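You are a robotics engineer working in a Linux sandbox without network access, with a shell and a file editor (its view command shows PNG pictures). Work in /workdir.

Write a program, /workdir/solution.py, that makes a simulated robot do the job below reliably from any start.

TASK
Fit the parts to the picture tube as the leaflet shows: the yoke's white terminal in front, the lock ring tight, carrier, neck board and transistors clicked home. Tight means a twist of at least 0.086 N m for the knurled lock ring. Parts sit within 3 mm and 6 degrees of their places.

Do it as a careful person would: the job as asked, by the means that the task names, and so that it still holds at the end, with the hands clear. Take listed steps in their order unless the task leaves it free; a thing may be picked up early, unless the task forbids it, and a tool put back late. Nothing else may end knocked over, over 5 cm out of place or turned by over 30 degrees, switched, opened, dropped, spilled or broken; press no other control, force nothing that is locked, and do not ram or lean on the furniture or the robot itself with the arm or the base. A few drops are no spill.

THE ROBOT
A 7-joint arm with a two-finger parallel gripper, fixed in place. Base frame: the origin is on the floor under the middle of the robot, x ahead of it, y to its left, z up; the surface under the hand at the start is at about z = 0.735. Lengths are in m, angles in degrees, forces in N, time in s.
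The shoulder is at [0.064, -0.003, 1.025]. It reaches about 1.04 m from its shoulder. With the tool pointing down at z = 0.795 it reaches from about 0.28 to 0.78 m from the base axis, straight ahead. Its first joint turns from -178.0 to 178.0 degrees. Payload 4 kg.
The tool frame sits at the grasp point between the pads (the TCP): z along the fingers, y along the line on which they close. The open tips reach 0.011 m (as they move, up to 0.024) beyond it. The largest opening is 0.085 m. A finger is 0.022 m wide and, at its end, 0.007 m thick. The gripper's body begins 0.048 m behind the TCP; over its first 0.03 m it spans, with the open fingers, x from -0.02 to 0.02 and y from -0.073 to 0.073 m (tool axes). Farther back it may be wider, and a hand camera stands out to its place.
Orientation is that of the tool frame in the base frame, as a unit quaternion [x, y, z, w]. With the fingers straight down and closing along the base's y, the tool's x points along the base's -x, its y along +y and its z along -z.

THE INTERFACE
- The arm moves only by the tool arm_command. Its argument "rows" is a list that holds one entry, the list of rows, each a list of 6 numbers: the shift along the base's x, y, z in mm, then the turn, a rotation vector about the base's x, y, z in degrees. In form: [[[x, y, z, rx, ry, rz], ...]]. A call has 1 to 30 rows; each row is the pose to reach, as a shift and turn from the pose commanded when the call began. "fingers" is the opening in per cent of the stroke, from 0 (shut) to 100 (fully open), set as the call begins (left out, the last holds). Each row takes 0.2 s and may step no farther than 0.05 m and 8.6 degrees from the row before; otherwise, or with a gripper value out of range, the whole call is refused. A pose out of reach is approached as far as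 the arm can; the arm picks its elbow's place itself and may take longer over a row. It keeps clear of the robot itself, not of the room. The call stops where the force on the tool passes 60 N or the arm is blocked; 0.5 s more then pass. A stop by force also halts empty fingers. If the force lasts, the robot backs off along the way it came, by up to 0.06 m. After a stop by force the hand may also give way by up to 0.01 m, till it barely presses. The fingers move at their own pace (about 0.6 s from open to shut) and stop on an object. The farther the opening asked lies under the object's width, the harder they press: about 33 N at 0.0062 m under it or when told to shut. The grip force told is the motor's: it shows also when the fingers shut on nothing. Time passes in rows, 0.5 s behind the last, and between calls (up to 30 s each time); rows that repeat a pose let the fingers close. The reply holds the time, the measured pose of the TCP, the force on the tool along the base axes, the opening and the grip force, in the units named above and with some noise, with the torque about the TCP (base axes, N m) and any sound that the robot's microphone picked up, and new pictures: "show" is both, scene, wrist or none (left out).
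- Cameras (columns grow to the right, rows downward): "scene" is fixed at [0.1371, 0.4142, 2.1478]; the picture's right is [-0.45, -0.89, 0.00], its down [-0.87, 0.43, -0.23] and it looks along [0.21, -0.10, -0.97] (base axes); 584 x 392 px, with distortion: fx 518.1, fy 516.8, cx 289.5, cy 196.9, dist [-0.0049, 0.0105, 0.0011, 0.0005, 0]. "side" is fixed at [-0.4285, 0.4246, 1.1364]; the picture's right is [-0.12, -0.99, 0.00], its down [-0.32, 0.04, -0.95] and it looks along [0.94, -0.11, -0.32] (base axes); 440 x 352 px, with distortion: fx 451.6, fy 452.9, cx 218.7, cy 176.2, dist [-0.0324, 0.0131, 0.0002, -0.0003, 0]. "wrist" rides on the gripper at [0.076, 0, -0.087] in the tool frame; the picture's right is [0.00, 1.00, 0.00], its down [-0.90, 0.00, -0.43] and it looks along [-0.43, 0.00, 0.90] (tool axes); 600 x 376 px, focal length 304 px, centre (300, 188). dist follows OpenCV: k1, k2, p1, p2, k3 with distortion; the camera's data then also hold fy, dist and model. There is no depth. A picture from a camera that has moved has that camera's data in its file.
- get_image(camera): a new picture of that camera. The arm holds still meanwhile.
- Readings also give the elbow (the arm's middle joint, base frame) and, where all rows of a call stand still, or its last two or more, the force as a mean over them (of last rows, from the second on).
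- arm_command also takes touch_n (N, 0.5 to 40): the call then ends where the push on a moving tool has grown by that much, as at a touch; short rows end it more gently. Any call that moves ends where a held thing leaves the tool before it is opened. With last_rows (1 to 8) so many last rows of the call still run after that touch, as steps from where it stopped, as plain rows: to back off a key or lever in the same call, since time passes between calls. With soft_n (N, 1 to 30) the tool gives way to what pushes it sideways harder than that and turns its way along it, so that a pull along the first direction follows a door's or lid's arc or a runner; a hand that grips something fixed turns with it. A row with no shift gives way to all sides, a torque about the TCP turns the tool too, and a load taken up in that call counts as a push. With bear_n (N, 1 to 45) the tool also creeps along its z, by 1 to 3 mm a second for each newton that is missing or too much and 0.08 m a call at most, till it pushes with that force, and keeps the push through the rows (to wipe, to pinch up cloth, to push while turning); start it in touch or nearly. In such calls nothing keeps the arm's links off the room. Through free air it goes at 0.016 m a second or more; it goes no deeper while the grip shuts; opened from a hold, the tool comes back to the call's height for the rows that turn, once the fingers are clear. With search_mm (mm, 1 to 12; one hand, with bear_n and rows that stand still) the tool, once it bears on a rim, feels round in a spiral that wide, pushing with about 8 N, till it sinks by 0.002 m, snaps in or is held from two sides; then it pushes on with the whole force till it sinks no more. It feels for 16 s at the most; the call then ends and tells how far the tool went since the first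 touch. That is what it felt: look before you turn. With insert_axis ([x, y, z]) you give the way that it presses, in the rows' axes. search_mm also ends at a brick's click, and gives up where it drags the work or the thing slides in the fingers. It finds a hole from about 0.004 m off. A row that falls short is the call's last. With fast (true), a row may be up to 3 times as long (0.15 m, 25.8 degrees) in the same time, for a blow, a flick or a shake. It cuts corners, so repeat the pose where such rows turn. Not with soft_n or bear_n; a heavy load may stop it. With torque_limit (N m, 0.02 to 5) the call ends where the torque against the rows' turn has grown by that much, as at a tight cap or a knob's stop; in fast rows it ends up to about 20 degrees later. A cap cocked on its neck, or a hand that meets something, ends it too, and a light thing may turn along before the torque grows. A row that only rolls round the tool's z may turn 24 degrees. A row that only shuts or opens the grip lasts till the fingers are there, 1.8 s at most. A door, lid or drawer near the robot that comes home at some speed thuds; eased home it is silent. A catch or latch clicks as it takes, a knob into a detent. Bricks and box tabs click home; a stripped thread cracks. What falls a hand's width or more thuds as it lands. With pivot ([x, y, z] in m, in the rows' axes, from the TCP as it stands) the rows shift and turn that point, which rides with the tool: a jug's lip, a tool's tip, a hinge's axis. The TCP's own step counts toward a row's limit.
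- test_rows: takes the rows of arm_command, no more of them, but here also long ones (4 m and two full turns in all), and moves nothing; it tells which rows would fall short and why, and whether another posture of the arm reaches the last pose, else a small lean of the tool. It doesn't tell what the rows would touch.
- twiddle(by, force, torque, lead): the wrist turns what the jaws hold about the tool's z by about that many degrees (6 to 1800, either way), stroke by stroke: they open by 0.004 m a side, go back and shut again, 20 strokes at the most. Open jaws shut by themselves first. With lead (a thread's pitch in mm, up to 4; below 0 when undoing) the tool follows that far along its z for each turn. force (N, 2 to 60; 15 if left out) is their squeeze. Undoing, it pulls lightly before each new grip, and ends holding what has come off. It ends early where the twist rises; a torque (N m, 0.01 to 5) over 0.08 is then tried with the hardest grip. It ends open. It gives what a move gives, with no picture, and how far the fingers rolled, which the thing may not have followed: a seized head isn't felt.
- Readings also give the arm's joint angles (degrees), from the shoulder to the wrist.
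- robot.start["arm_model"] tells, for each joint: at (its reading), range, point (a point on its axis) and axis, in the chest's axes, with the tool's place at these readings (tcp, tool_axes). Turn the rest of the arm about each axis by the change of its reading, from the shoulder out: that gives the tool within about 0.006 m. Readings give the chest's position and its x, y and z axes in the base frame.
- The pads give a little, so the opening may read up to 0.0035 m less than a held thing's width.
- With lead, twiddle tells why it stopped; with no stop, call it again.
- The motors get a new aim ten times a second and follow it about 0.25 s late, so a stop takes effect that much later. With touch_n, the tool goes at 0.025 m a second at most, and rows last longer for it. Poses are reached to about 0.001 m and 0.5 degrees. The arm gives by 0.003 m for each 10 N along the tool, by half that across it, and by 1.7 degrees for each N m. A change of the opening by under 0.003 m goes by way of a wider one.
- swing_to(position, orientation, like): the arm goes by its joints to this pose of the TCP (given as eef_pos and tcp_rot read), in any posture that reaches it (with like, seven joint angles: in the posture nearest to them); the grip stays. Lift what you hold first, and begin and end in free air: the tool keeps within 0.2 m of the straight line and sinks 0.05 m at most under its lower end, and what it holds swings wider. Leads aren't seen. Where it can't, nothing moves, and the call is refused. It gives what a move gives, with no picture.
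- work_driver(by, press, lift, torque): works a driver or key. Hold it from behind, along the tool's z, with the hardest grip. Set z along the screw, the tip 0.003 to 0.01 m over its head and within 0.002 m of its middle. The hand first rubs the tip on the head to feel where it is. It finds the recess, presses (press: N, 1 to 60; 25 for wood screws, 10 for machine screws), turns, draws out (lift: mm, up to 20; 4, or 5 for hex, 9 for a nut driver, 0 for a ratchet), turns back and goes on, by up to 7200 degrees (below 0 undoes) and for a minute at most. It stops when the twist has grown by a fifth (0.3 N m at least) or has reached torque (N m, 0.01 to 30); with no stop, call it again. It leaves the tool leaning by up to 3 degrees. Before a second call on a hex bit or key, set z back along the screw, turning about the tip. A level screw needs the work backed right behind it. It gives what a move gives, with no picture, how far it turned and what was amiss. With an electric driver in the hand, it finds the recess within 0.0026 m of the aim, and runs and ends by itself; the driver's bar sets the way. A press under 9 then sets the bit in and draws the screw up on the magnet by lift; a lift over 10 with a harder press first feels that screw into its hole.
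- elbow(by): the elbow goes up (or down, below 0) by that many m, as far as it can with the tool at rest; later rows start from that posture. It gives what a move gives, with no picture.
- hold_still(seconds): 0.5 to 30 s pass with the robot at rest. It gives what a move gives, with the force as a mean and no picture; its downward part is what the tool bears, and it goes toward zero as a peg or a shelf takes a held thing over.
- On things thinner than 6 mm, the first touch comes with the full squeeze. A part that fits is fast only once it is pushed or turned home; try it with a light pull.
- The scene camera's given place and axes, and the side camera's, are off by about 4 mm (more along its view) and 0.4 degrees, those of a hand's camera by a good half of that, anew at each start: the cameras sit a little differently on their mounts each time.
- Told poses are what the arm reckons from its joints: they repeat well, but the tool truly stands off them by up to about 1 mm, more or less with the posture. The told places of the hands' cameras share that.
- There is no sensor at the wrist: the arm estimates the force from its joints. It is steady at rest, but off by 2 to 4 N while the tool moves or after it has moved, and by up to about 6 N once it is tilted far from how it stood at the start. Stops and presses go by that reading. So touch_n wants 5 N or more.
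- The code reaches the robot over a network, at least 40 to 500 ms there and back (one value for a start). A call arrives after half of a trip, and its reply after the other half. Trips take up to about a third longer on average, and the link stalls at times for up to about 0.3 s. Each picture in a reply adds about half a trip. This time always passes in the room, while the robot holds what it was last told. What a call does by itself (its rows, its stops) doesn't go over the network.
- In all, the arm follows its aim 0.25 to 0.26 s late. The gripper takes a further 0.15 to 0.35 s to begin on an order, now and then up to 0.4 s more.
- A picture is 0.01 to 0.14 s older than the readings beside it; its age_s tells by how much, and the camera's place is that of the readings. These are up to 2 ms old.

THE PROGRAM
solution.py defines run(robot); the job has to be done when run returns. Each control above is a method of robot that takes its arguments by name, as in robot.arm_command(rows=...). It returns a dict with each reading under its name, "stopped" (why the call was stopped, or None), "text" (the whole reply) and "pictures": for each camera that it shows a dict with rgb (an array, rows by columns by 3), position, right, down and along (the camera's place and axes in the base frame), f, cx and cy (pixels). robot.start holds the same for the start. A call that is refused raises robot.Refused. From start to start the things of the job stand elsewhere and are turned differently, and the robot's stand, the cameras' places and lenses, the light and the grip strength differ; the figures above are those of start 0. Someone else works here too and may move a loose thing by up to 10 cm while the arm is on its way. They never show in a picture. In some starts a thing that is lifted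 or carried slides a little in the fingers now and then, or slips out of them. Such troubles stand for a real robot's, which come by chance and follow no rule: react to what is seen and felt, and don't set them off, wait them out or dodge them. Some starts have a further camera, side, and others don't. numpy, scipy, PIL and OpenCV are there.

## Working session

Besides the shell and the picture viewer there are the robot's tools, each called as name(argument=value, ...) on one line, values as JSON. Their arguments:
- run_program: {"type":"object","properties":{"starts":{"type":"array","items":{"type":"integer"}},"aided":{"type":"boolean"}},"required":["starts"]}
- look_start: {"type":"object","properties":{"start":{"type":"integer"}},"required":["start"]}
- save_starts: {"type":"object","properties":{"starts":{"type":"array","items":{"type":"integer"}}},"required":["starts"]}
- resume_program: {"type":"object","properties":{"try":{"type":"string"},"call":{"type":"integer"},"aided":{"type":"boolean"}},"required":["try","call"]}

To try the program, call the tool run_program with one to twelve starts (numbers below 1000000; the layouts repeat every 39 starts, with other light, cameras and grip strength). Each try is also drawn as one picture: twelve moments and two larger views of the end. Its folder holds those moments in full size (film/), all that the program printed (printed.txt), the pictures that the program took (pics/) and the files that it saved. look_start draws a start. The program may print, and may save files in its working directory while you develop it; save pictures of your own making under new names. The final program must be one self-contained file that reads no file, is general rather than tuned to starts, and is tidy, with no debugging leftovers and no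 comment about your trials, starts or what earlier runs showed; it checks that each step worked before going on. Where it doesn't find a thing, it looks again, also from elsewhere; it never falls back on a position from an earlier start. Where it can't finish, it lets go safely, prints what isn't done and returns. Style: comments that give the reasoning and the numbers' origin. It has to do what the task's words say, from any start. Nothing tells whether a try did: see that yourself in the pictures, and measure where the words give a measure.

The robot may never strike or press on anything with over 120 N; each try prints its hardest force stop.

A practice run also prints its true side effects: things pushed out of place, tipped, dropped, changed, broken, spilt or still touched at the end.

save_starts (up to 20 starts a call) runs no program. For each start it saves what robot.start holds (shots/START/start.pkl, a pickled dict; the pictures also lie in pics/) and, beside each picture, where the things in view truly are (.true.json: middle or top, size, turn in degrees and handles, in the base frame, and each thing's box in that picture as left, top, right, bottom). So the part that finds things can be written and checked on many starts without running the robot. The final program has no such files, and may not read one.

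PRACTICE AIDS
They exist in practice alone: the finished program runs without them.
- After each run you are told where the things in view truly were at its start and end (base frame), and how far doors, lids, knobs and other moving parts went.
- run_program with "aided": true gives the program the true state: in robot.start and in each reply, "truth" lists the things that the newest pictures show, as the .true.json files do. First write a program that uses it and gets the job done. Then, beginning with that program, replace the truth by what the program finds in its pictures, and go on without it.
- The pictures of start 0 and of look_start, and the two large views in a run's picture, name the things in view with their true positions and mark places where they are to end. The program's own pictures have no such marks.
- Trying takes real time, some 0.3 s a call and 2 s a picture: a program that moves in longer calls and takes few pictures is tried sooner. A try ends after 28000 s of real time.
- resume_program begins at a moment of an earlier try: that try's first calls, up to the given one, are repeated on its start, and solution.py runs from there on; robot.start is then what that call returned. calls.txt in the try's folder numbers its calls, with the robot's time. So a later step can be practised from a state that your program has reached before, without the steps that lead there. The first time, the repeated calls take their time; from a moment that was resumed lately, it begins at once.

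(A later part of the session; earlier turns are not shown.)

```bash
cd /workdir && cat src/40_arm.py src/dev.py
```

```text
# --------------------------------------------------------------------------------------------- arm

# From the arm's model: its first two axes meet here, the links are 420 and 314 long, and the wrist's
# middle lies 310 behind the TCP.  712 of the full 734 keeps the elbow bent.
SHOULDER, UPPER_ARM, FOREARM, HAND, STRETCH = np.array([60.0, 0, 1025]), 420, 314, 310, 712
DOWN = pose(turn=(180, 0, 0))  # fingers down, camera toward +x


class Setback(Exception):
    """A step did not work; the reason is the message."""


def bearing(place):
    return np.degrees(np.arctan2(place[1] - SHOULDER[1], place[0] - SHOULDER[0]))


def split(tool):
    """The tool's lean off the vertical (a rotation vector) and its roll: 0 with the camera on the far side."""
    axis = np.cross([0, 0, -1], tool[:3, 2])
    lean = unit(axis) * np.degrees(np.arctan2(norm(axis), -tool[2, 2]))
    return lean, wrap(yaw_of(pose(turn=-lean) @ tool) - bearing(tool[:3, 3]))


def join(place, lean, roll):
    return pose(place, lean) @ spin(roll + bearing(place)) @ DOWN


def to_wrist(tool):
    return tool[:3, 3] - HAND * tool[:3, 2] - SHOULDER


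def reachable(tool):
    """Whether the elbow, the sixth joint (117 degrees) and the seventh (175) all keep off their ends."""
    wrist = to_wrist(tool)
    length = norm(wrist)
    if not 260 < length <= STRETCH or abs(split(tool)[1]) > 150:
        return False
    rise = np.arcsin(wrist[2] / length) - np.arccos((length ** 2 + FOREARM ** 2 - UPPER_ARM ** 2) / (2 * length * FOREARM))
    return np.array([*np.cos(rise) * unit(wrist[:2]), np.sin(rise)]) @ tool[:3, 2] > np.cos(np.radians(110))


def within_reach(tool):
    """The same place, with the fingers pointing outward as far as it takes to reach it."""
    lean, tool = spin(bearing(tool[:3, 3])), tool.copy()
    outward = (lean @ pose(turn=(0, -0.5, 0)) @ inv(lean))[:3, :3]
    for _ in range(100):
        if norm(to_wrist(tool)) <= STRETCH:
            break
        tool[:3, :3] = outward @ tool[:3, :3]
    return tool


def hand_points(opening):
    """Points on the fingers, their links, the palm, the camera and the wrist, in the tool's frame."""
    half, tip = opening / 2, fingertip(opening)
    finger = np.concatenate([grid(steps(11, 5.5), [half, half + 7], tip - np.arange(0, 21, 5)),
                             grid(steps(11, 11), [half, half + 15], [tip - 28, tip - 38]),
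                             grid(steps(20, 20), [half + 15, half + 30], [-35, -48, -78])])
    wrist = [moved(spin(angle), grid([48], [0], np.arange(-100, -300, -45))) for angle in range(0, 360, 30)]
    return np.concatenate([finger, finger * [1, -1, 1], grid(steps(20, 5), steps(20, 5), [-48]),
                           grid([45, 68, 92], steps(46, 23), [-72, -112]), *wrist])


def hold(grip, lean, tips, aside):
    """The tool's pose in a part's frame.

    A lean about the closing axis points the fingers toward the camera's side.  Their lower corner is then
    at the height tips, and the part's axis crosses their end this far aside of its middle, toward that corner.
    """
    height = tips + (11 - aside) * abs(np.sin(np.radians(lean)))
    return (pose((grip.middle, 0, height), (0, 0, grip.heading)) @ pose(turn=(0, -lean, 0)) @ DOWN
            @ pose((aside * np.sign(lean), 0, -fingertip(grip.width))))


def route(start, goals, step=40):
    """Poses from start through the goals.  The roll never passes 180, where the seventh joint ends."""
    poses = []
    for goal in goals:
        first, last = (np.array([*tool[:3, 3], *split(tool)[0], split(tool)[1]]) for tool in (start, goal))
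        turn = abs(last[6] - first[6]) + norm(last[3:6] - first[3:6]) + abs(bearing(last) - bearing(first))
        for between in np.linspace(first, last, int(max(norm(last[:3] - first[:3]) / step, turn / 6)) + 2)[1:]:
            poses.append(within_reach(join(between[:3], between[3:6], between[6])))
        start = goal
    return poses


class Arm:
    """The robot's controls in terms of poses."""

    def __init__(self, robot):
        self.robot, self.lens, self.clicks = robot, Lens(), 0
        self.note(robot.start, True)

    def note(self, reply, adrift):
        """Takes in a reply; adrift says that the commanded pose is now the measured one."""
        self.reply, self.opening = reply, reply["width"] * 1000
        self.tool = pose(np.array(reply["eef_pos"]) * 1000, Rotation.from_quat(reply["tcp_rot"]).as_rotvec(degrees=True))
        self.clicks += any(line.startswith("heard") and ("snap" in line or "click" in line)
                           for line in reply["text"].splitlines())
        if adrift:
            self.aim = self.tool.copy()

    def send(self, poses, look=False, **options):
        """Runs through the poses; tells whether it got to the last."""
        while poses:
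            # A call takes 30 rows, and a rotation vector is only unambiguous under 180 degrees.
            turns = [turn_of(tool @ inv(self.aim)) for tool in poses[:30]]
            count = next((k for k, turn in enumerate(turns) if k and norm(turn) > 160), len(turns))
            rows = [[*map(float, tool[:3, 3] - self.aim[:3, 3]), *map(float, turn)] for tool, turn in zip(poses, turns[:count])]
            last, poses = poses[count - 1], poses[count:]
            reply = self.robot.arm_command(rows=[rows], show="wrist" if look and not poses else "none", **options)
            short = bool(reply["stopped"]) or "out of reach" in reply["text"]
            self.aim = last
            self.note(reply, short)
            if short:
                return False
        return True

    def move(self, *goals, opening=None, step=40, **options):
        """A move through free air, with one more row at the end for the arm to come to rest."""
        if opening is not None:
            options["fingers"] = min(100.0, opening / 0.85)
        poses = route(self.aim, goals, step)
        if not self.send(poses + poses[-1:], **options):
            raise Setback(self.reply["stopped"] or "a pose was out of reach")

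    def settle(self, goal):
        """The joints stick by up to 1 mm; aiming past the goal by most of the miss brings that under 0.4."""
        for _ in range(3):
            miss = goal[:3, 3] - self.tool[:3, 3]
            if norm(miss[:2]) < 0.4:
                break
            self.send([pose(0.7 * miss) @ self.aim] * 2)

    def feel(self, shift, force, **options):
        """Goes slowly by a shift, and no farther than to a touch of this force; tells whether it touched."""
        count = int(np.clip(np.ceil(norm(shift) / 2), 1, 30))
        return not self.send([pose(np.array(shift) * (k + 1) / count) @ self.aim for k in range(count)], touch_n=force, **options)

    def set_fingers(self, opening, **options):
        self.send([self.aim] * 4, fingers=min(100.0, opening / 0.85), **options)

    def swing(self, tool):
        """Goes to a pose in the plain posture, elbow up and no joint wound up."""
        like = [bearing(tool[:3, 3]), 30, 0, 65, 0, 85, split(tool)[1]]
        self.note(self.robot.swing_to(position=list(tool[:3, 3] / 1000), like=[float(angle) for angle in like],
                                      orientation=list(Rotation.from_matrix(tool[:3, :3]).as_quat())), True)

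    def twist(self, by, torque):
        """Turns what is between the fingers along a thread of pitch 2; gives how far, and whether it came tight."""
        self.note(self.robot.twiddle(by=by, force=15, torque=torque, lead=2 * np.sign(by).item()), True)
        return abs(self.reply["fingers rolled"]), "twist" in (self.reply["stopped"] or "")

    def view(self):
        """The wrist picture that came with the last reply, or else a new one."""
        if "wrist" not in self.reply["pictures"]:
            self.send([self.aim], look=True)
        return View(self.reply["pictures"]["wrist"], self.tool, self.opening, self.lens)




# ===== development only =====
import pickle, sys, time, builtins, traceback
np.set_printoptions(suppress=True,precision=1,linewidth=200)
REC=[]; LOG=open('log.txt','w'); J=[None]
def log(*a): print(f"{J[0].arm.reply['t']:6.1f}",*a,file=LOG,flush=True)
def _tpose(t):
    P=pose((*np.array(t['centre'][:2])*1000,t['foot_top_z'][0]*1000),(0,0,t['yaw']))
    if 'clamp' in t['name']: P=P@pose((-3.6,0,0))
    if 'tube' in t['name']: P[2,3]=0
    return P
def _err(part,place):
    job=J[0]; T=[t for t in job.arm.reply.get('truth') or [] if all(w in t['name'] for w in part.name.split()) and (part.name!='yoke' or 'clamp' not in t['name'])]
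    if not T or place is None: return ''
    t=min(T,key=lambda t:norm((_tpose(t)-place)[:3,3])); d=SC['fix']@_tpose(t)
    return f"ERR{(place-d)[:3,3]@job.tube[:3,:3]} y{wrap(yaw_of(inv(d)@place),part.period or 1):.1f} truetilt {t['tilt']}"
def _rel(place,to=None):
    d=inv(J[0].tube if to is None else to)@place
    return f"{d[:3,3]} y{yaw_of(d):.1f} t{tilt_of(d):.1f}"
_view=Arm.view
def view(self):
    v=_view(self); job=J[0]; f=sys._getframe(1)
    if f.f_code.co_name=='look_from': f=f.f_back
    REC.append((f.f_code.co_name,self.reply['pictures']['wrist'],self.tool,self.opening,self.reply.get('truth'),self.lens.offset.copy(),self.lens.mat_colour.copy(),
      dict(n=len(job.fitted),tube=job.tube,held=job.held,width=job.width,place=job.places.get(job.parts[min(15,len(job.fitted))]))))
    return v
Arm.view=view
_note=Arm.note
def note(self,reply,adrift):
    _note(self,reply,adrift)
    if J[0]:
        for l in reply['text'].split('\n'):
            if l.startswith(('heard','fingers rolled')) or 'out of reach' in l or 'first touch' in l: log('     >',l[:200])
        if reply['stopped']: log('     > STOP',reply['stopped'][:110],'w',round(self.opening,1),'F',reply['ft_force'])
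Arm.note=note
def wrapm(cls,name,after):
    f=getattr(cls,name)
    def g(self,*a,**k):
        r=f(self,*a,**k); after(self,r,*a,**k); return r
    setattr(cls,name,g)
SC={}
_bf=best_fit
def best_fit(views,shape,starts,spread,others=()):
    r=_bf(views,shape,starts,spread,others); SC.setdefault('s',[]).append(round(float(r[1]),2)); return r
def scores():
    return SC.pop('s',[])[-5:]
_loc=locate
def locate(view,part,spot,reach,*a):
    r=_loc(view,part,spot,reach,*a)
    if reach!=30: log(f'  locate#{len(REC)-1}',reach,_rel(r[0]) if r[0] is not None else None,round(r[1],2),scores(),_err(part,r[0]))
    else: scores()
    return r
def _fix(s,r):
    if s.robot.start.get('truth'): SC['fix']=s.tube@inv(_tpose(s.robot.start['truth'][0]))
wrapm(Job,'begin',_fix)
_bt=best_turn
def best_turn(views,part,place,half,others):
    r=_bt(views,part,place,half,others)
    if sys._getframe(1).f_code.co_name!='consider': log('    turn',len(views),round(yaw_of(inv(place)@r[0])),'lead',round(r[1],1))
    return r
wrapm(Job,'survey',lambda s,r,*a:log('survey: missing',[p.name for p in s.parts[len(s.fitted):] if p not in s.places]))
wrapm(Job,'plan',lambda s,r,p:log('  plan',r and (f"w{r[1]} lean {norm(split(r[0])[0]):.0f} roll {split(r[0])[1]:.0f} inpart {_rel(r[0]@DOWN,s.places[p])}")))
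wrapm(Job,'fetch',lambda s,r,p:log('  fetched w',round(s.arm.opening,1)))
_ih=Job.in_hand
def in_hand(s,view,p):
    old=s.held; r=_ih(s,view,p); d=inv(old)@s.held
    log(f'  in_hand#{len(REC)-1}',r,'change',(s.held-old)[:3,3],f'y{yaw_of(d):.1f} t{tilt_of(d):.1f}',scores(),_err(p,view.tool@s.held)); return r
Job.in_hand=in_hand
_tr=Job.track
def track(s,view,others=()):
    old=s.tube; scores(); _tr(s,view,others)
    sc=scores()
    if s.tube is not old or sc[-1]<0.5: log('    track',_rel(s.tube,old),sc)
Job.track=track
wrapm(Job,'inspect',lambda s,r,p:log(f'  inspect#{len(REC)-1}',r,_rel(s.places[p],s.seat(p)) if p in s.places else None,scores(),_err(p,s.places.get(p))))
_rl=Job.release
def release(s):
    p=s.parts[len(s.fitted)]; log('  release at',_rel(s.arm.tool@s.held,s.seat(p)),'F',s.arm.reply['ft_force']); _rl(s)
Job.release=release
_in=Job.install
def install(s,p):
    log('==',p.name); _in(s,p)
Job.install=install
_init=Job.__init__
def init(s,robot):
    _init(s,robot); J[0]=s
Job.__init__=init
_print=print
def print(*a,**k):
    _print(*a,**k)
    if 'file' not in k and J[0]: log('!!!!',*a)
_run=run
def run(robot):
    try: _run(robot)
    finally: pickle.dump((robot.start.get('truth'),J[0].mat,J[0].tube,REC),open('rec.pkl','wb'))
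```

```bash
cd /workdir && sed -n 1,420p src/50_job.py
```

```text
# --------------------------------------------------------------------------------------------- job

HIGH = 1030  # at this height of the TCP a held part clears the finished tube (981) by 13 or more
SPARE = 12  # how much wider than a part the fingers open round it
FLAT = [3, 3, 0.01, 0.01, 0.01, 3]  # the spread of a thing that stands on a known level
# Spots in the tube's frame for the camera to look straight down on.  From 380 up it takes in 750 x 290
# clear of the fingers, so the first three cover the mat; the others see round the tube and past the mat.
NEAR_SPOTS = (-270, -90), (260, -170), (300, -20)
FAR_SPOTS = (400, -90), (130, -10), (0, -210), (-130, -10), (-400, -40), (-330, -200)


class Job:
    def __init__(self, robot):
        self.robot, self.arm, self.parts = robot, Arm(robot), leaflet()
        self.mat = self.tube = None
        self.places = {}  # where each part was last seen, unless it is held or fitted
        self.homes = {}  # where the parts with a holder were laid out
        self.decoys = []  # shapes and spots that a close look did not bear out
        self.fitted = []
        self.held, self.width = None, 0  # the held part's pose in the tool's frame, and the grip's width

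    # ---- what is where

    def over(self, x, y, z, heading=90, lean=0):
        """A pose of the tool in the tube's frame."""
        return self.tube @ pose((x, y, z), (0, 0, heading)) @ pose(turn=(0, -lean, 0)) @ DOWN

    def seat(self, part):
        return self.tube @ pose(part.seat)

    def scenery(self):
        """The tube and what is on it, as (shape, place) pairs."""
        return [(TUBE, self.tube)] + [(part.shape, self.seat(part)) for part in self.fitted]

    def obstacles(self, part):
        """What the hand must keep off while it handles this part, each with a margin for how well it is known."""
        leaflet_stand = self.mat @ pose((0, 215, BENCH), (-30, 0, 0))
        return ([(TUBE, self.tube, 1.5), (FUNNEL, self.tube, 2), (LEAFLET, leaflet_stand, 3),
                 (MAT_SHAPE, self.mat, 0.7), (TABLE, self.mat, 0.7)]
                + [(other.shape, self.seat(other), 0.7) for other in self.fitted]
                + [(other.holder, home, 0.7) for other, home in self.homes.items()]
                + [(other.shape, place, 3.5) for other, place in self.places.items() if other is not part])

    def clear(self, tool, width, part):
        """Whether the hand fits in at this pose, both shut on a width and open round it."""
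        points = moved(tool, np.concatenate([hand_points(width), hand_points(width + SPARE)]))
        return all(shape.gap(moved(inv(place), points)).min() >= margin for shape, place, margin in self.obstacles(part))

    def entry(self, part):
        """The height under which the part's foot is round the neck or in its socket."""
        return part.seat[2] + 6 if part.seat[2] > NECK_TOP else NECK_TOP

    def threaded(self, part, place):
        """Whether the part is on its way down to its seat, or on it."""
        off = moved(inv(self.seat(part)), place[:3, 3])
        return norm(off[:2]) < 6 and off[2] > -6 and place[2, 3] < self.entry(part)

    # ---- looking

    def travel(self, goal, **options):
        """Goes straight to a pose close by; to any other up, across above everything, and down."""
        aim = self.arm.aim
        far = norm((goal - aim)[:2, 3]) > 25 or norm(turn_of(goal @ inv(aim))) > 25
        self.arm.move(*[raised(tool, max(0, HIGH - tool[2, 3])) for tool in (aim, goal) if far], goal, **options)

    def look_from(self, tool, **options):
        self.travel(tool, look=True, **options)
        return self.arm.view()

    def begin(self):
        """Finds mat and tube, calibrates the wrist camera on the tube and looks the parts over."""
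        arm, scene = self.arm, self.robot.start["pictures"]["scene"]
        arm.move(raised(arm.aim, max(0, 1050 - arm.aim[2, 3])), opening=85)
        for aside in (40, -80, None):
            self.mat, contrast = find_mat(scene)
            self.tube = self.mat @ pose((0, 55, 0))  # a first guess: the middle of the mat's far part
            if contrast > 0.1:
                arm.swing(within_reach(self.over(0, 0, 1070)))
                view = arm.view()
                bare = moved(self.mat, grid(steps(120, 10), np.arange(-150, -60, 10), [MAT]))
                arm.lens.mat_colour = np.median(lookup(view.rgb, view.pixels(bare)), 0)
                if self.spot_tube(view):
                    break
            if aside is None:
                raise Setback("the tube was not found")
            arm.move(spin(aside) @ arm.aim)  # the arm may have stood in the overhead camera's way
            scene = self.robot.get_image(camera="scene")["pictures"]["scene"]
        # Turning the hand over the tube tells the camera's offset apart from the tube's place.
        tools = [self.over(0, 0, 1000, heading) for heading in (0, 90, 180)] + [self.over(0, -70, 1010)]
        views = [view]
        for tool in tools:
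            arm.move(tool, look=True)
            views.append(arm.view())
        self.tube = fit(views, TUBE, self.tube, [5, 5, 0.01, 0.01, 0.01, 2], (), (10, 8, 6, 4, 3, 2, 1.5, 1.5), True)
        views = self.survey(NEAR_SPOTS, [25])
        self.mat = fit(views, MAT_SHAPE, self.mat, [20, 20, 0.01, 0.01, 0.01, 2], self.scenery(), (25, 20, 12, 6, 3, 2))

    def spot_tube(self, view):
        """Looks for the tube within 120 and 30 degrees of where it is thought to be; tells whether it is there."""
        seeds = [self.tube @ spin(yaw) for yaw in steps(30, 3)]
        starts = scan(view, TUBE, seeds, grid(steps(120, 4), steps(120, 4), [0]), 4, self.scenery()[1:])
        place, score = best_fit([view], TUBE, starts[:3], FLAT)
        if score > 0.4:
            self.tube = place
        return score > 0.4

    def track(self, view, others=()):
        """Keeps up with the tube, which stands loose.  Once the board is on, it is the nearer landmark."""
        board = next((part for part in self.fitted if part.shape is BOARD), None)
        shape, place = (BOARD, self.seat(board)) if board else (TUBE, self.tube)
        others = [thing for thing in [*self.scenery(), *others] if thing[0] is not shape]
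        found, score = best_fit([view], shape, [place], FLAT, others)
        if score < 0.35:
            for heading in (90, 0, 180):
                if self.spot_tube(self.look_from(self.over(0, -40, 1070, heading))):
                    raise Setback("the tube has been moved")
            raise Setback("the tube was not found")
        # One view has the tube to about 0.5; a smaller change than that says less than the calibration did.
        if board or norm((found - place)[:2, 3]) > 0.8 or abs(yaw_of(inv(place) @ found)) > 0.7:
            self.tube = found @ inv(place) @ self.tube

    def survey(self, spots, tilts, on_tube=False):
        """Looks down from each spot and takes stock of the loose parts."""
        def possible(part, spot):
            x, y, _ = np.abs(moved(inv(self.tube), spot))
            along, across, _ = moved(inv(self.mat), spot)
            return (abs(along) < (700 if on_tube else 540) and -200 < across < 225 and (on_tube or x > 108 or y > 90)
                    and not any(shape is part.shape and norm((spot - decoy)[:2]) < 25 for shape, decoy in self.decoys))

        # The camera looks 25.5 degrees inward, so this lean turns it straight down, 31 beyond the TCP.
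        views = [self.look_from(self.over(x, y - 31, HIGH, 90, 25.5), opening=85) for x, y in spots]
        self.places = census(views, self.parts[len(self.fitted):], tilts, self.scenery(), possible)
        for part, place in self.places.items():
            if part.holder and abs(place[2, 3] - part.level) < 2 and tilt_of(place) < 1:
                self.homes[part] = place
        return views

    def search(self, part):
        self.survey(NEAR_SPOTS, [25, 90])
        if part not in self.places:
            self.decoys.clear()
            self.survey(NEAR_SPOTS + FAR_SPOTS, [25, 90], True)
        if part not in self.places:
            raise Setback("it was not found")

    def in_hand(self, view, part):
        """Measures how the part sits in the fingers; it may have slid along them, or turned or nodded between them."""
        shape, others, expected = part.shape, self.scenery(), view.tool @ self.held
        shifts = grid(steps(4, 0.5), steps(1.5, 0.5), [0]) @ view.tool[:3, :3].T
        starts = [expected, *scan(view, shape, [expected], shifts, 0.5, others)]
        place, score = best_fit([view], shape, starts, part.spread(1, 0.3, 1, 2), others)
        # One view tells little about depth, so a slide along the fingers or a nod must fit clearly better.
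        pads = view.tool @ pose((0, 0, fingertip(self.width) - 4))
        seeds = [pads @ pose(turn=(0, nod, 0)) @ inv(pads) @ expected @ spin(yaw)
                 for nod in steps(12, 6) for yaw in (steps(24, 6) if part.angular else [0])]
        shifts = grid(steps(6, 1), steps(1, 1), np.arange(-3, 9)) @ view.tool[:3, :3].T
        slid, worth = best_fit([view], shape, scan(view, shape, seeds, shifts, 1, others)[:3], part.spread(2, 2, 5, 8), others)
        if worth > score + 0.07:
            place, score = slid, worth
        if part.marked and mark_of(view, shape, place, others)[1].sum() > 7:
            place, _ = best_turn([view], part, place, 30, others)
        if score > LIKELY:
            self.held = inv(view.tool) @ place
        return score > LIKELY

    def find_mark(self, part, place, view):
        """The place with the part's turn put beyond doubt; gloss or the neck can hide a mark from one side."""
        views, rolls = [view], sorted((-80, 0, 80), key=lambda roll: -abs(roll - split(view.tool)[1]))[:2]
        while part.marked:
            turned, lead = best_turn(views, part, place, part.period / 2, self.scenery())
            if lead > 2.5 or not rolls:
                return turned
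            roll = rolls.pop(0)
            tools = (within_reach(join((*place[:2, 3], z), (0, 0, 0), roll)) for z in range(840, HIGH + 50, 25))
            views.append(self.look_from(next(tool for tool in tools if tool[2, 3] > HIGH or self.clear(raised(tool, -20), 70, None))))
        return place

    def inspect(self, part):
        """Looks at the part on the tube and notes its place there, if any; tells whether that is its seat."""
        shape = part.shape
        # The yoke's terminal is hidden from behind; all else shows from there.
        height = max(NECK_TOP, part.seat[2] + shape.high[2]) + 36
        view = self.look_from(self.over(*part.seat[:2], height, 0 if shape is YOKE else 90), opening=70)
        self.track(view, [(shape, self.seat(part))])
        seat, others = self.seat(part), self.scenery()
        place, score = best_fit([view], shape, [seat], part.spread(0.5, 0.5, 1, 3), others)
        seeds = [seat @ spin(yaw) for yaw in (steps(24, 6) if part.angular else [0])]
        shifts = grid([0], [0], np.arange(0, self.entry(part) - part.seat[2] + 2))
        stuck, worth = best_fit([view], shape, scan(view, shape, seeds, shifts, 1, others)[:2], part.spread(1, 2, 5, 8), others)
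        if worth > score + 0.1:
            place, score = stuck, worth
        self.places.pop(part, None)
        if score < LIKELY:
            return False
        self.places[part] = self.find_mark(part, place, view)
        off = inv(seat) @ self.places[part]
        # The task allows 3 and 6 degrees; the rest is left for the picture's own error.
        return norm(off[:3, 3]) < 2.2 and tilt_of(off) < 4 and abs(wrap(yaw_of(off), part.period or 1)) < 3.5

    # ---- planning

    def landing(self, part, held, width, target, period):
        """The tool's pose from which a part so held is left on a target; None if the hand has no room there.

        The part can be left in any turn of its period.  Where the palm would meet the neck or the fingertips
        the ring below, it is let go a little early and slides the rest.
        """
        tools = [target @ spin(turn) @ inv(held) for turn in range(0, 360, period or 15)]
        tools = sorted(filter(reachable, tools), key=lambda tool: abs(split(tool)[1]))[:3]
        for drop, tool in product(np.arange(0, 0.5 if part.clicks else 12, 0.5), tools):
            if self.clear(raised(tool, drop), width, part):
                return raised(tool, drop)
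        return None

    def plan(self, part):
        """The best pose of the tool to grip the part as it lies, and the grip's width; None if there is none."""
        place, choices, best = self.places[part], [], (np.inf, None)
        threaded = self.threaded(part, place)
        for grip, lean, (rank, tips), way in product(part.grips, steps(60, 5), enumerate(part.tips), (1, 0, -1)):
            aside = way * min(6, abs(lean) / 5)
            covered = tips + (11 - aside) * abs(np.sin(np.radians(lean))) <= part.shape.high[2] - 2.1
            if covered and (lean or way == 1):
                choices.append((grip.cost + 0.7 * abs(lean) + 6 * rank + 2 * (1 - way), grip, lean, tips, aside))
        for cost, grip, lean, tips, aside in sorted(choices, key=lambda choice: choice[0]):
            if cost >= best[0]:
                break
            held = inv(hold(grip, lean, tips, aside))
            tool = place @ inv(held)
            cost += norm(turn_of(tool @ inv(self.arm.aim))) / 15
            if cost < best[0] and tool[2, 2] < -0.45 and reachable(tool) and reachable(raised(tool, 20)) \
                    and self.clear(tool, grip.width, part):
                # A grip that will not do on the tube costs a second one, after setting the part down.
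                direct = (abs(lean) <= 20 or part.angular) and (threaded or self.landing(
                    part, held, grip.width, self.seat(part), part.period) is not None)
                best = min(best, (cost + 40 * (not direct), (tool, grip.width)), key=lambda entry: entry[0])
        return best[1]

    # ---- handling

    def hover(self, part, tool):
        """A pose above a grip, square to its closing axis, with the fingertips over all that stands round."""
        top = self.entry(part) + 30 if self.threaded(part, self.places[part]) else 802
        up = unit(np.array([0, 0, 1]) - tool[2, 1] * tool[:3, 1])
        return pose(up * max(20, (top - moved(tool, (0, 0, 24))[2]) / up[2])) @ tool

    def approach(self, part):
        """Goes over the part and looks again, till the plan holds; gives the pose to grip at."""
        for _ in range(8):
            if part not in self.places:
                self.search(part)
            place = self.places[part]
            spot = moved(place, part.shape.middle)
            tool, self.width = self.plan(part) or (within_reach(join(spot + [0, 0, 70], [0, 0, 0], 0)), 70)
            if self.threaded(part, place):
                self.travel(self.hover(part, tool), opening=self.width + SPARE)
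                return tool
            view = self.look_from(within_reach(self.hover(part, tool)), opening=self.width + SPARE)
            for reach in (10, 60):
                found, score = locate(view, part, place, reach, [25, 90], self.scenery())
                if score > 0.3:
                    self.places[part] = self.find_mark(part, found, view)
                    break
            else:
                del self.places[part]
                self.decoys.append((part.shape, spot))
                continue
            again = self.plan(part)
            if again and again[1] == self.width and norm((again[0] - tool)[:3, 3]) < 10 \
                    and norm(turn_of(again[0] @ inv(tool))) < 20:
                return again[0]
        raise Setback("no grip was found")

    def fetch(self, part):
        arm = self.arm
        tool = self.approach(part)
        place = self.places[part]
        above = self.hover(part, tool)
        if not reachable(above):
            above = raised(tool, 20)
        self.travel(above)
        arm.settle(above)
        arm.feel((tool - above)[:3, 3], 8)
        if arm.tool[2, 3] > tool[2, 3] + 2:
            raise Setback("the fingers met something on the way down")
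        arm.set_fingers(0)
        # The pads give by up to 3.5.
        if not -5.5 < arm.opening - self.width < 2.5:
            arm.set_fingers(self.width + SPARE)
            raise Setback("the grip's width is not the part's")
        # The pads centre the part between them, so only the tool's other two misses stay in the grip.
        self.held = inv(tool @ pose(moved(inv(tool), arm.tool[:3, 3]) * [1, 0, 1])) @ place
        if part.holder and abs(place[2, 3] - part.level) < 2:
            self.homes[part] = place
        del self.places[part]
        if not self.threaded(part, place):
            arm.move(raised(arm.aim, 20), step=5)

    def release(self):
        self.arm.set_fingers(self.width + SPARE - 2)
        self.held = None
        self.arm.move(raised(self.arm.aim, 20), step=10)

    def set_down(self, part):
        """Leaves the held part on its holder, or else on the nearest free spot of the mat that is in easy reach."""
        arm = self.arm
        if part in self.homes:
            targets = [self.homes[part]]
        else:
            spots = moved(self.mat, grid(steps(380, 20), steps(140, 20), [MAT]))
            room = np.min([shape.gap(moved(inv(place), spots + [0, 0, 8])) for shape, place, _ in self.obstacles(part)
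                           if shape not in (MAT_SHAPE, TABLE)], 0)
            spots = spots[(room > 60) & (np.abs(norm((spots - SHOULDER)[:, :2], axis=1) - 490) < 130)]
            targets = map(pose, spots[np.argsort(norm(spots - arm.aim[:3, 3], axis=1))])
        for target in targets:
            period = part.period if part in self.homes else 0
            if (tool := self.landing(part, self.held, self.width, target, period)) is None:
                continue
            self.in_hand(self.look_from(raised(tool, 50)), part)
            if (tool := self.landing(part, self.held, self.width, target, period)) is None:
                continue
            self.travel(raised(tool, 50))
            arm.settle(raised(tool, 50))
            arm.feel((0, 0, -51), 8)
            left = arm.tool @ self.held
            self.places[part] = raised(left, target[2, 3] - left[2, 3])
            return self.release()
        raise Setback("there is no room to set it down")

    def line_up(self, part):
        """Brings the held part over its seat; gives the pose to go down to, or None if this grip will not do."""
        arm, settled = self.arm, False
        for look in range(4):
            tool = self.landing(part, self.held, self.width, self.seat(part), part.period)
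            if tool is None:
                return None
            if self.threaded(part, arm.tool @ self.held):
                above = raised(tool, arm.aim[2, 3] - tool[2, 3])
            else:
                # 12 over the entry leaves room for the part to have slid down in the fingers.
                above = raised(tool, self.entry(part) + 12 - (tool @ self.held)[2, 3])
            settled = look and norm((above - arm.tool)[:3, 3]) < 2 and norm(turn_of(above @ inv(arm.tool))) < 3
            self.travel(above, look=not settled)
            if settled or look == 3:
                arm.settle(above)
                return tool
            view = arm.view()
            if not self.in_hand(view, part):
                return None
            self.track(view, [(part.shape, view.tool @ self.held)])

    def deliver(self, part):
        """Takes the held part to its seat and lets go of it there."""
        arm, clicks = self.arm, self.arm.clicks
        for attempt in range(4):
            tool = self.line_up(part)
            if tool is None:
                break
            # A click takes some 6 N, for which the arm gives by 2.
            arm.feel((0, 0, tool[2, 3] - arm.tool[2, 3] - 4 * part.clicks), 10)
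            if arm.opening < self.width - 7:
                raise Setback("it slipped out")
            if (attempt or part.clicks) and arm.clicks == clicks and arm.tool[2, 3] > tool[2, 3] + 2.5:
                arm.send([arm.aim] * 3, bear_n=12, search_mm=4, insert_axis=[0, 0, -1])
                arm.aim = arm.tool.copy()
            if part.clicks and arm.clicks == clicks and arm.tool[2, 3] < tool[2, 3] + 2.5:
                arm.feel((0, 0, -7), 20)
            if arm.clicks > clicks if part.clicks else arm.tool[2, 3] < tool[2, 3] + 2.5:
                if part.marked:
                    self.square_up(part)
                return self.release()
            arm.move(raised(arm.aim, 8), step=4)
        if self.threaded(part, arm.tool @ self.held):
            arm.feel((0, 0, self.entry(part) + 12 - (arm.tool @ self.held)[2, 3]), 10)
        self.set_down(part)
        raise Setback("it needs a new grip")

    def square_up(self, part):
        """Turns the held part about the neck, if it has turned in the fingers on its way down."""
        view = self.arm.view()
        self.in_hand(view, part)
        seat = self.seat(part)
        off = wrap(yaw_of(inv(seat) @ view.tool @ self.held), part.period)
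        goal = seat @ spin(-off) @ inv(seat) @ self.arm.aim
        if abs(off) > 1.5 and reachable(goal):
            self.arm.move(goal)

    def tighten(self, part):
        """Screws the lock ring down from the start of its thread: 6 at a pitch of 2 is three turns."""
        arm, foot = self.arm, part.seat[2]
        tool = self.over(0, 0, foot + 4 + fingertip(42))
        self.travel(raised(tool, 35), opening=42 + SPARE)
        arm.settle(raised(tool, 35))
        arm.feel((0, 0, -35), 8)
        # One turn a call keeps the arm's posture.  0.2 N m is twice what is asked; a second stop at once confirms it.
        total = 0
        for _ in range(8):
            turned, tight = arm.twist(360, 0.2)
            total += turned
            if tight and turned < 15:
                break
        arm.move(raised(arm.aim, 80), step=10)
        arm.swing(self.over(0, 0, HIGH))
        part.seat = (0, 0, 922)
        if not (tight and self.inspect(part)):
            raise Setback("it is not tight")

    def install(self, part):
        """Fits a part and sees that it sits right; after a setback it finds out where the part is and goes on."""
        arm = self.arm
        for attempt in range(8):
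            try:
                if self.held is None:
                    self.fetch(part)
                self.deliver(part)
                if self.inspect(part):
                    break
                raise Setback("it does not sit right")
            except Setback as setback:
```

```bash
cd /workdir && sed -n '421,$p' src/50_job.py
```

```text
                print(f"{part.name}: {setback}")
                self.recover(part)
        else:
            raise Setback("eight attempts failed")
        if part.shape is LOCK_RING:
            self.tighten(part)
        del self.places[part]
        self.fitted.append(part)

    def recover(self, part):
        arm = self.arm
        if self.held is not None and arm.opening < self.width - 7:
            lost, self.held = arm.tool @ self.held, None
            arm.set_fingers(self.width + SPARE)
            arm.move(raised(arm.aim, max(0, HIGH - arm.aim[2, 3])))
            if norm((lost - self.seat(part))[:2, 3]) < 30:
                self.inspect(part)
        elif self.held is None:
            arm.move(raised(arm.aim, 30), step=10)

    def leave(self):
        """Puts down whatever is held and takes the hand well above the tube and toward the robot."""
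        if self.held is not None:
            self.set_down(self.parts[len(self.fitted)])
        if self.tube is not None:
            self.travel(self.over(0, -130, 1060))


def run(robot):
    job = Job(robot)
    try:
        job.begin()
        for part in job.parts:
            job.install(part)
    except Setback as setback:
        print(f"Stopped: {setback}. Not done:", ", ".join(part.name for part in job.parts[len(job.fitted):]))
    job.leave()
```

```bash
cd /workdir && cat lg.sh dv.py t8.py; ls runs; ls runs/016_start27 runs/016_start27/film; cat start0/pics/000_scene.json
```

```text
#!/bin/bash
# condensed log: only what is unusual
for d in "$@"; do echo "### $d"; python - $d <<'P'
import sys,re
L=open(f'/workdir/runs/{sys.argv[1]}/log.txt').read().split('\n'); cur=''
for l in L:
    l=re.sub(r'\s+',' ',l).replace('truetilt','T').replace('[ ','[').replace('stopped in row','row').replace('the force on the tool changed by as much as was asked; the commanded pose now','touch').strip()
    if '==' in l: cur=l; continue
    odd='!!!!' in l or 'False' in l or 'STOP' in l and 'twist' not in l or 'thud' in l or 'out of reach' in l or 'survey' in l and '[]' not in l or 'first touch' in l or 'None' in l
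    m=re.search(r'ERR\[([^\]]*)\] y(\S+)',l)
    if m:
        e=[abs(float(x)) for x in m[1].split()]
        odd|=max(e[:2])>2.1 or e[2]>1.7 or abs(float(m[2]))>2.6
    m=re.search(r'change \[([^\]]*)\] y(\S+) t(\S+)',l)
    if m: odd|=max(abs(float(x)) for x in m[1].split())>2.4 or abs(float(m[2]))>4 or float(m[3])>4
    m=re.search(r'lean (\d+)',l)
    if m: odd|=int(m[1])>14
    if odd:
        if cur: print(cur); cur=''
        print('  ',l[:150])
print('  end',L[-2][:30])
P
done
from final import *
import tools, json, glob, pickle, time
from tools import sheet, loadpic
np.set_printoptions(suppress=True,precision=2,linewidth=200)
def mount(n):
    s=tools.start(n); T=np.eye(4); T[:3,:3]=Rotation.from_quat(s['tcp_rot']).as_matrix(); T[:3,3]=np.array(s['eef_pos'])*1000
    return inv(T)@View(s['pictures']['wrist'],T,85,Lens()).told
def tubepose(n):
    o,R=tools.tube(n); return pose(o*1000,(0,0,np.degrees(np.arctan2(R[1,0],R[0,0]))))
def load(path,n,lens,opening=85):
    p=loadpic(path); v=View(p,None,opening,lens); v.tool=v.told@inv(mount(n)); return v
def overlay(v,shape,place,half=None,size=400,others=(),draw=True):
    c=v.pixels(moved(place,shape.middle))
    if half is None: half=np.abs(v.pixels(moved(place,shape.edges[0]))-c).max()*1.2+3
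    k=size/2/half
    M=np.array([[k,0,size/2-k*c[0]],[0,k,size/2-k*c[1]]])
    im=cv2.warpAffine(v.rgb,M,(size,size),flags=cv2.INTER_CUBIC)
    im=(255*(im/255.)**0.75).astype(np.uint8)
    if draw:
        P,W,N=v.outline(shape,place,others)
        for p,w in zip(v.pixels(moved(place,P))*k+M[:,2],W):
            cv2.circle(im,(int(p[0]*8),int(p[1]*8)),9,(0,255,0) if w>0.52 else (0,255,255),-1,cv2.LINE_AA,3)
    return im
def evid(views,shape,place):
    s=0;n=0
    for v in views:
        P,W,N=v.outline(shape,place)
        off,cl=v.nearest_edges(v.pixels(moved(place,P)),N,2.5)
        s+=(W*cl*(np.exp(-(off/0.6)**2)+0.5*np.exp(-(off/1.6)**2))).sum(); n+=W.sum()
    return s/n
def tune(make,prm,views,place,spread=[3,3,.01,.01,.01,2],rounds=(2.0,1.0,0.5)):
    prm=dict(prm)
    for r in rounds:
        for k in prm:
            c=prm[k]+np.linspace(-r,r,11)
            e=[evid(views,make(**{**prm,k:x}),place) for x in c]
            prm[k]=round(float(c[np.argmax(e)]),2)
        place=fit(views,make(**prm),place,spread)
    print(prm,round(max(e),3)); return make(**prm),place
def rec(run):
    truth,mat,tube,R=pickle.load(open(f'runs/{run}/rec.pkl','rb')); L=Lens()
    return truth,mat,tube,[View(r[1],r[2],r[3],L) for r in R],L
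def tpose(t):
    P=pose((*np.array(t['centre'][:2])*1000,t['foot_top_z'][0]*1000),(0,0,t['yaw']))
    if 'clamp' in t['name']: P=P@pose((-3.6,0,0))
    if 'tube' in t['name']: P[2,3]=0
    return P
SH={'picture tube':TUBE,'deflection yoke':YOKE,'yoke clamp':CLAMP,'ring carrier':CARRIER,'white spacer ring':SPACER,'knurled lock ring':LOCK_RING,'neck board':BOARD}
for c in ('red','black','blue'): SH[c+' magnet ring']=magnet_ring(c)
for c in ('red','green','blue'): SH[c+' gun transistor']=transistor(c)
def rec2(run):
    truth,mat,tube,R=pickle.load(open(f'runs/{run}/rec.pkl','rb'))[:4]; V=[]
    for r in R:
        L=Lens(); L.offset,L.mat_colour=r[5],r[6]; v=View(r[1],r[2],r[3],L); v.tag=r[0]; v.truth=r[4]; V.append(v)
    return truth,mat,tube,V
PARTS=leaflet()
def rec3(run):
    truth,mat,tube,R=pickle.load(open(f'runs/{run}/rec.pkl','rb'))[:4]; V=[]
    for r in R:
        L=Lens(); L.offset,L.mat_colour=r[5],r[6]; v=View(r[1],r[2],r[3],L); v.tag=r[0]; v.truth=r[4]; v.__dict__.update(r[7]); V.append(v)
        v.part=PARTS[min(v.n,15)]
        v.scenery=[(TUBE,v.tube)]+[(p.shape,v.tube@pose(p.seat if p.shape is not LOCK_RING else (0,0,922))) for p in PARTS[:v.n]]
    if truth:
        fix=V[5].tube@inv(tpose(truth[0]))
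        for v in V: v.fix=fix
    return V
def true_place(v,part=None,near=None):
    part=part or v.part
    T=[t for t in v.truth or [] if all(w in t['name'] for w in part.name.split()) and (part.name!='yoke' or 'clamp' not in t['name'])]
    if not T: return None,None
    near=v.tool if near is None else near
    t=min(T,key=lambda t:norm((tpose(t)-near)[:3,3])); return v.fix@tpose(t),t
from dv import *
import sys
parts=leaflet()
def same(t,p): return SH[t['name']].solids[0].colour==p.shape.solids[0].colour and np.allclose(SH[t['name']].high,p.shape.high)
for n in map(int,sys.argv[1:]):
    truth,mat,tube,V=rec2(f'013_start{n}'); TF=tpose(truth[0]); out=[]; t0=time.time()
    def possible(part,s):
        x,y,_=moved(inv(tube),s); return -250<y<165 and not(abs(x)<108 and abs(y)<90)
    views=[V[5],V[7],V[8]]
    mat=fit(views,MAT_SHAPE,tube@pose((0,-55,0)),[20,20,.01,.01,.01,2],[(TUBE,tube)],(20,12,6,3,2))
    found=census(views,parts,(25,),[(TUBE,tube)],possible)
    for p in parts:
        if p not in found: out.append('MISSING '+p.name); continue
        P=found[p]; m=[f[0] for f in census.finds if f[2] is P][0]
        c=[t for t in truth if same(t,p)]
        if not c: out.append(f'{m:.2f}'); continue
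        t=min(c,key=lambda t:norm((tube@inv(TF)@tpose(t)-P)[:2,3])); d=inv(tube@inv(TF)@tpose(t))@P
        y=wrap(yaw_of(d),p.period or 1)
        if norm(d[:3,3])>3 or abs(y)>6 or tilt_of(d)>1 or p.name in('clamp',): out.append(f"[{p.name} {m:.2f} {d[:3,3].round(1)} y{y:.0f} t{tilt_of(d):.0f}/{t['tilt']}]")
        else: out.append(f'{m:.2f}')
    print(n,f'{time.time()-t0:.0f}s',len(census.finds),(inv(tube)@mat)[:2,3].round(1),round(yaw_of(inv(tube)@mat),1),*out)
003_start5
004_start5
005_start5
006_start5
007_start5
008_start5
009_start5
010_start0
010_start1
010_start11
010_start12
010_start2
010_start20
010_start3
010_start8
011_start15
011_start28
011_start29
011_start6
012_start12
013_start10
013_start11
013_start13
013_start19
013_start23
013_start27
013_start29
013_start32
013_start36
013_start4
014_start5
015_start5
016_start10
016_start15
016_start27
016_start32
runs/016_start27:
calls.txt
film
film.png
log.txt
pics
printed.txt
rec.pkl
solution.py

runs/016_start27/film:
00_0s.png
01_25s.png
02_40s.png
03_88s.png
04_107s.png
05_160s.png
06_181s.png
07_218s.png
08_258s.png
09_306s.png
10_342s.png
11_395s.png
{"position": [0.1371, 0.4142, 2.1478], "right": [-0.4473, -0.8944, 0.0], "down": [-0.8695, 0.4348, -0.2343], "along": [0.2095, -0.1048, -0.9722], "f": 518.1, "cx": 289.5, "cy": 196.9, "fy": 516.8, "dist": [-0.0049, 0.0105, 0.0011, 0.0005, 0], "model": "radial", "age_s": 0.042}
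```

View /workdir/start0/pics/000_side.png

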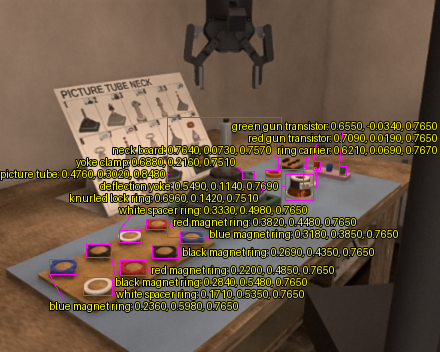

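```bash
cd /workdir && head -70 runs/016_start27/log.txt | cut -c1-220; echo ------; head -60 runs/016_start32/log.txt | cut -c1-220
```

```text
  42.7 survey: missing []
  42.7 == yoke
  42.7   plan w46 lean 0 roll -11 inpart [ 0.   0.  57.8] y90.0 t0.0
  76.9   locate#8 10 [183.5 -76.2 746. ] y-32.9 t0.0 0.01 [0.01, 0.01, 0.01, 0.03] ERR[ 19.5 -57.9  -0. ] y0.1 truetilt 0
  76.9   locate#8 60 [162.9 -18.4 745.9] y-32.9 t0.0 0.72 [0.72, 0.72] ERR[-1.1 -0.1 -0.1] y0.1 truetilt 0
  76.9     turn 1 0 lead 11.5
  76.9   plan w46 lean 0 roll -15 inpart [ 0.   0.  57.8] y90.0 t0.0
  76.9   plan w46 lean 0 roll -15 inpart [ 0.   0.  57.8] y90.0 t0.0
  81.9   locate#9 10 [163.  -18.2 746. ] y-32.9 t0.0 0.7 [0.7, 0.7] ERR[-1.1  0.2  0. ] y0.1 truetilt 0
  81.9     turn 1 0 lead 7.7
  81.9   plan w46 lean 0 roll -15 inpart [ 0.  -0.  57.8] y90.0 t0.0
  95.8   fetched w 46.0
  98.4      > heard: thud
  98.4      > STOP stopped in row 9: the held thing left the tool; the commanded pose is now the measured one w 0.0 F [-0.7, -0.5, -0.4]
  98.4 !!!! yoke: stopped in row 9: the held thing left the tool; the commanded pose is now the measured one
 115.0 survey: missing []
 115.0   plan w46 lean 0 roll -17 inpart [ 0.   0.  57.8] y90.0 t0.0
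 151.2   locate#13 10 [163.6 -14.2 745.9] y-33.9 t0.0 0.69 [0.68, 0.69] ERR[-0.4 -0.1 -0.1] y0.1 truetilt 0
 151.2     turn 1 0 lead 7.4
 151.2   plan w46 lean 0 roll -16 inpart [ 0.  -0.  57.8] y90.0 t0.0
 164.3   fetched w 46.0
 168.0     turn 1 0 lead 2.0
 168.0   in_hand#14 True change [ 1.  -0.7 -0.7] y0.0 t0.2 [0.69, 0.7] ERR[-0.3 -0.3  0.8] y-0.2 truetilt 0
 181.7   in_hand#15 True change [ 0.3 -0.3  0.1] y0.0 t0.6 [0.63, 0.63] ERR[-0.1  0.4  0.8] y-0.2 truetilt 0
 181.7   release at [-0.1  0.4  8.8] y-0.2 t0.6 F [-0.8, 1.1, -3.3]
 191.1     turn 1 0 lead 7.1
 191.1   inspect#16 True [-0.1  0.1  0.3] y-0.0 t0.2 [0.72, 0.71] ERR[-0.1  0.1  0.3] y-0.0 truetilt 0
 191.1 == clamp
 191.1   plan None
 198.9   locate#17 10 [242.3 184.7 763.1] y-84.1 t87.3 0.48 [0.33, 0.39, 0.15, 0.58, 0.58] ERR[244.3 311.3  17.1] y-3.1 truetilt 0
 198.9     turn 1 1 lead 0.8
 205.8     turn 2 -54 lead 7.1
 205.8   plan None
 205.8   plan None
 212.6   locate#19 10 [242.8 188.4 764.5] y-87.1 t88.3 0.52 [0.52, 0.52, 0.15, 0.6, 0.62] ERR[244.8 315.   18.5] y-6.1 truetilt 0
 212.6     turn 1 0 lead 5.4
 212.6   plan None
 212.6   plan None
 215.1   locate#20 10 [242.7 189.2 766.1] y-86.4 t88.0 0.53 [0.63, 0.63, 0.18, 0.61, 0.63] ERR[244.6 315.7  20.1] y-5.4 truetilt 0
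 215.1     turn 1 0 lead 5.2
 215.1   plan None
 215.1   plan None
 217.7   locate#21 10 [242.8 189.6 769.1] y-86.6 t88.1 0.54 [0.64, 0.64, 0.17, 0.62, 0.63] ERR[244.8 316.2  23.1] y-5.6 truetilt 0
 217.7     turn 1 0 lead 5.2
 217.7   plan None
 217.7   plan None
 220.3   locate#22 10 [243.  188.7 765.1] y-87.5 t88.5 0.53 [0.62, 0.62, 0.17, 0.62, 0.63] ERR[245.  315.2  19.1] y-6.5 truetilt 0
 220.3     turn 1 0 lead 5.4
 220.3   plan None
 220.3   plan None
 223.1   locate#23 10 [242.3 189.3 766.7] y-85.9 t87.7 0.53 [0.61, 0.63, 0.15, 0.61, 0.62] ERR[244.3 315.8  20.7] y-4.9 truetilt 0
 223.1     turn 1 0 lead 5.3
 223.1   plan None
 223.1   plan None
 225.6   locate#24 10 [243.  189.9 769.5] y-87.1 t88.4 0.45 [0.56, 0.55, 0.16, 0.59, 0.55] ERR[245.  316.5  23.5] y-6.1 truetilt 0
 225.6     turn 1 0 lead 5.3
 225.6   plan None
 225.6   plan None
 228.0   locate#25 10 [242.8 188.6 763.9] y-87.2 t88.2 0.53 [0.62, 0.62, 0.16, 0.61, 0.63] ERR[244.7 315.2  17.9] y-6.2 truetilt 0
 228.0     turn 1 0 lead 5.5
 228.0   plan None
 228.0 !!!! clamp: no grip was found
 231.0   plan None
 232.6   locate#26 10 [242.8 189.1 765.9] y-86.7 t88.0 0.49 [0.59, 0.59, 0.17, 0.58, 0.59] ERR[244.8 315.7  19.9] y-5.7 truetilt 0
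 232.6     turn 1 0 lead 5.1
 232.6   plan None
 232.6   plan None
 235.3   locate#27 10 [243.  189.8 768.7] y-86.7 t88.1 0.54 [0.64, 0.64, 0.18, 0.63, 0.64] ERR[245.  316.4  22.7] y-5.7 truetilt 0
 235.3     turn 1 0 lead 5.5
 235.3   plan None
------
  39.5 survey: missing []
  39.5 == yoke
  39.5   plan w46 lean 0 roll -9 inpart [ 0.   0.  57.8] y90.0 t0.0
  70.3   locate#8 10 [185.  -80.6 746.6] y-35.0 t0.0 0.62 [0.61, 0.62] ERR[ 0.5 -0.7  0.6] y0.0 truetilt 0
  70.3     turn 1 0 lead 7.4
  70.3   plan w46 lean 0 roll -11 inpart [ 0.   0.  57.8] y90.0 t0.0
  82.9   fetched w 46.0
  85.2      > STOP stopped in row 8: the held thing left the tool; the commanded pose is now the measured one w 0.0 F [-1.4, 3.2, 2.2]
  85.2 !!!! yoke: stopped in row 8: the held thing left the tool; the commanded pose is now the measured one
 102.1 survey: missing []
 102.1   plan w46 lean 0 roll -22 inpart [-0.   0.  57.8] y90.0 t0.0
 138.0   locate#12 10 [197.1 -84.6 746.6] y-44.0 t0.0 0.6 [0.58, 0.6] ERR[0.5 0.3 0.6] y0.0 truetilt 0
 138.0     turn 1 0 lead 6.2
 138.0   plan w46 lean 0 roll -19 inpart [-0.   0.  57.8] y90.0 t0.0
 149.4   fetched w 46.0
 153.4     turn 1 0 lead 0.7
 153.4   in_hand#13 True change [ 0.6  0.2 -0.2] y0.0 t0.8 [0.54, 0.55] ERR[0.3 1.2 1. ] y-0.2 truetilt 0
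 155.2     turn 1 0 lead 1.3
 155.2   in_hand#14 True change [-0.2 -0.6 -0.1] y0.0 t0.1 [0.51, 0.51] ERR[0.7 0.7 1.4] y-0.3 truetilt 1
 157.0     turn 1 0 lead 1.3
 157.0   in_hand#15 True change [ 0.1 -0.  -0.1] y-0.0 t0.0 [0.51, 0.52] ERR[0.5 0.8 1.6] y-0.3 truetilt 1
 170.2   in_hand#16 True change [ 1.   0.5 -0.1] y-0.0 t0.7 [0.53, 0.53] ERR[0.4 0.8 1.2] y-0.3 truetilt 0
 170.2   release at [0.4 0.8 9.2] y-0.3 t0.7 F [0.3, 0.8, 0.0]
 179.4     turn 1 0 lead 5.8
 179.4   inspect#17 True [ 1.1 -0.6  0.6] y-0.0 t0.7 [0.6, 0.66] ERR[ 1.1 -0.6  0.6] y-0.0 truetilt 0
 179.4 == clamp
 179.4   plan w34 lean 30 roll -46 inpart [ 5.9  2.6 27.2] y-156.0 t30.0
 186.3   locate#18 10 [290.3 124.8 749.4] y-179.1 t9.1 0.47 [0.56, 0.57, 0.49, 0.49, 0.14] ERR[-1.8 -0.9  3.4] y3.9 truetilt 0
 186.3     turn 1 0 lead 5.0
 186.3   plan w34 lean 22 roll -41 inpart [ 5.9  2.6 27.2] y-156.0 t30.0
 202.9   fetched w 32.4
 214.0     turn 1 0 lead 5.2
 214.0   in_hand#19 True change [ 1.1 -1.4  2. ] y-0.4 t9.8 [0.28, 0.49] ERR[0.6 0.7 7.1] y5.0 truetilt 11
 214.0     track [ 1.4  0.3 -0. ] y-0.0 t0.0 [0.8]
 223.1     turn 1 -3 lead 4.5
 223.1   in_hand#20 True change [-1.4  2.1  0. ] y-3.0 t0.2 [0.43, 0.45] ERR[ 0.5 -0.2  1.8] y1.6 truetilt 1
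 233.0   release at [  -1.3 -156.8 -136.9] y-120.2 t0.2 F [-0.9, -0.7, 6.4]
 237.2 !!!! clamp: it needs a new grip
 239.0   plan w34 lean 0 roll -25 inpart [ 0.   0.  24.8] y180.0 t0.0
 244.3   locate#21 10 [  -1.6 -156.5  746.1] y-121.2 t0.0 0.58 [0.57, 0.57, 0.41, 0.44, 0.12] ERR[-0.1 -0.2  0.1] y0.8 truetilt 0
 244.3     turn 1 0 lead 6.8
 244.3   plan w34 lean 0 roll -26 inpart [ 0.   0.  24.8] y180.0 t0.0
 260.6   fetched w 32.4
 267.4     turn 1 0 lead 6.0
 267.4   in_hand#22 True change [ 0.3 -1.7 -0. ] y-0.0 t1.0 [0.49, 0.5] ERR[ 1.1 -0.7  0.4] y0.6 truetilt 1
 267.4     track [-1.3 -0.5  0. ] y-0.0 t0.0 [0.8]
 269.0     turn 1 1 lead 5.7
 269.0   in_hand#23 True change [ 0.2  0.4 -0.1] y1.0 t0.2 [0.46, 0.49] ERR[1.1 0.3 0.3] y1.5 truetilt 1
 270.6     turn 1 0 lead 5.7
 270.6   in_hand#24 True change [ 0.   0.2 -0.1] y0.0 t0.4 [0.47, 0.49] ERR[ 0.7 -0.5  0.9] y0.7 truetilt 1
 283.7   in_hand#25 True change [-0.2 -0.4 -0.1] y-0.0 t1.0 [0.39, 0.32] ERR[ 0.2 -0.   0.6] y0.7 truetilt 2
 283.7   release at [0.8 0.3 0.6] y-0.2 t1.0 F [0.3, 0.0, 1.9]
 292.8     turn 1 0 lead 1.7
 298.2     turn 2 -1 lead 8.8
 298.2   inspect#27 True [0.2 0.  0.2] y-1.0 t0.4 [0.45, 0.47] ERR[-0.4 -0.3  0.2] y-0.0 truetilt 0
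 298.2 == carrier
 298.2   plan w28.8 lean 0 roll -60 inpart [ 0.   0.  50.8] y-45.0 t0.0
 303.1   locate#28 10 [267.5 -60.4 746.2] y45.1 t0.0 0.49 [0.49, 0.22, 0.51, 0.37, 0.23] ERR[ 0.3 -0.1  0.2] y0.0 truetilt 0
 303.1   plan w28.8 lean 0 roll -60 inpart [ 0.   0.  50.8] y-45.0 t0.0
 316.6   fetched w 28.9
```

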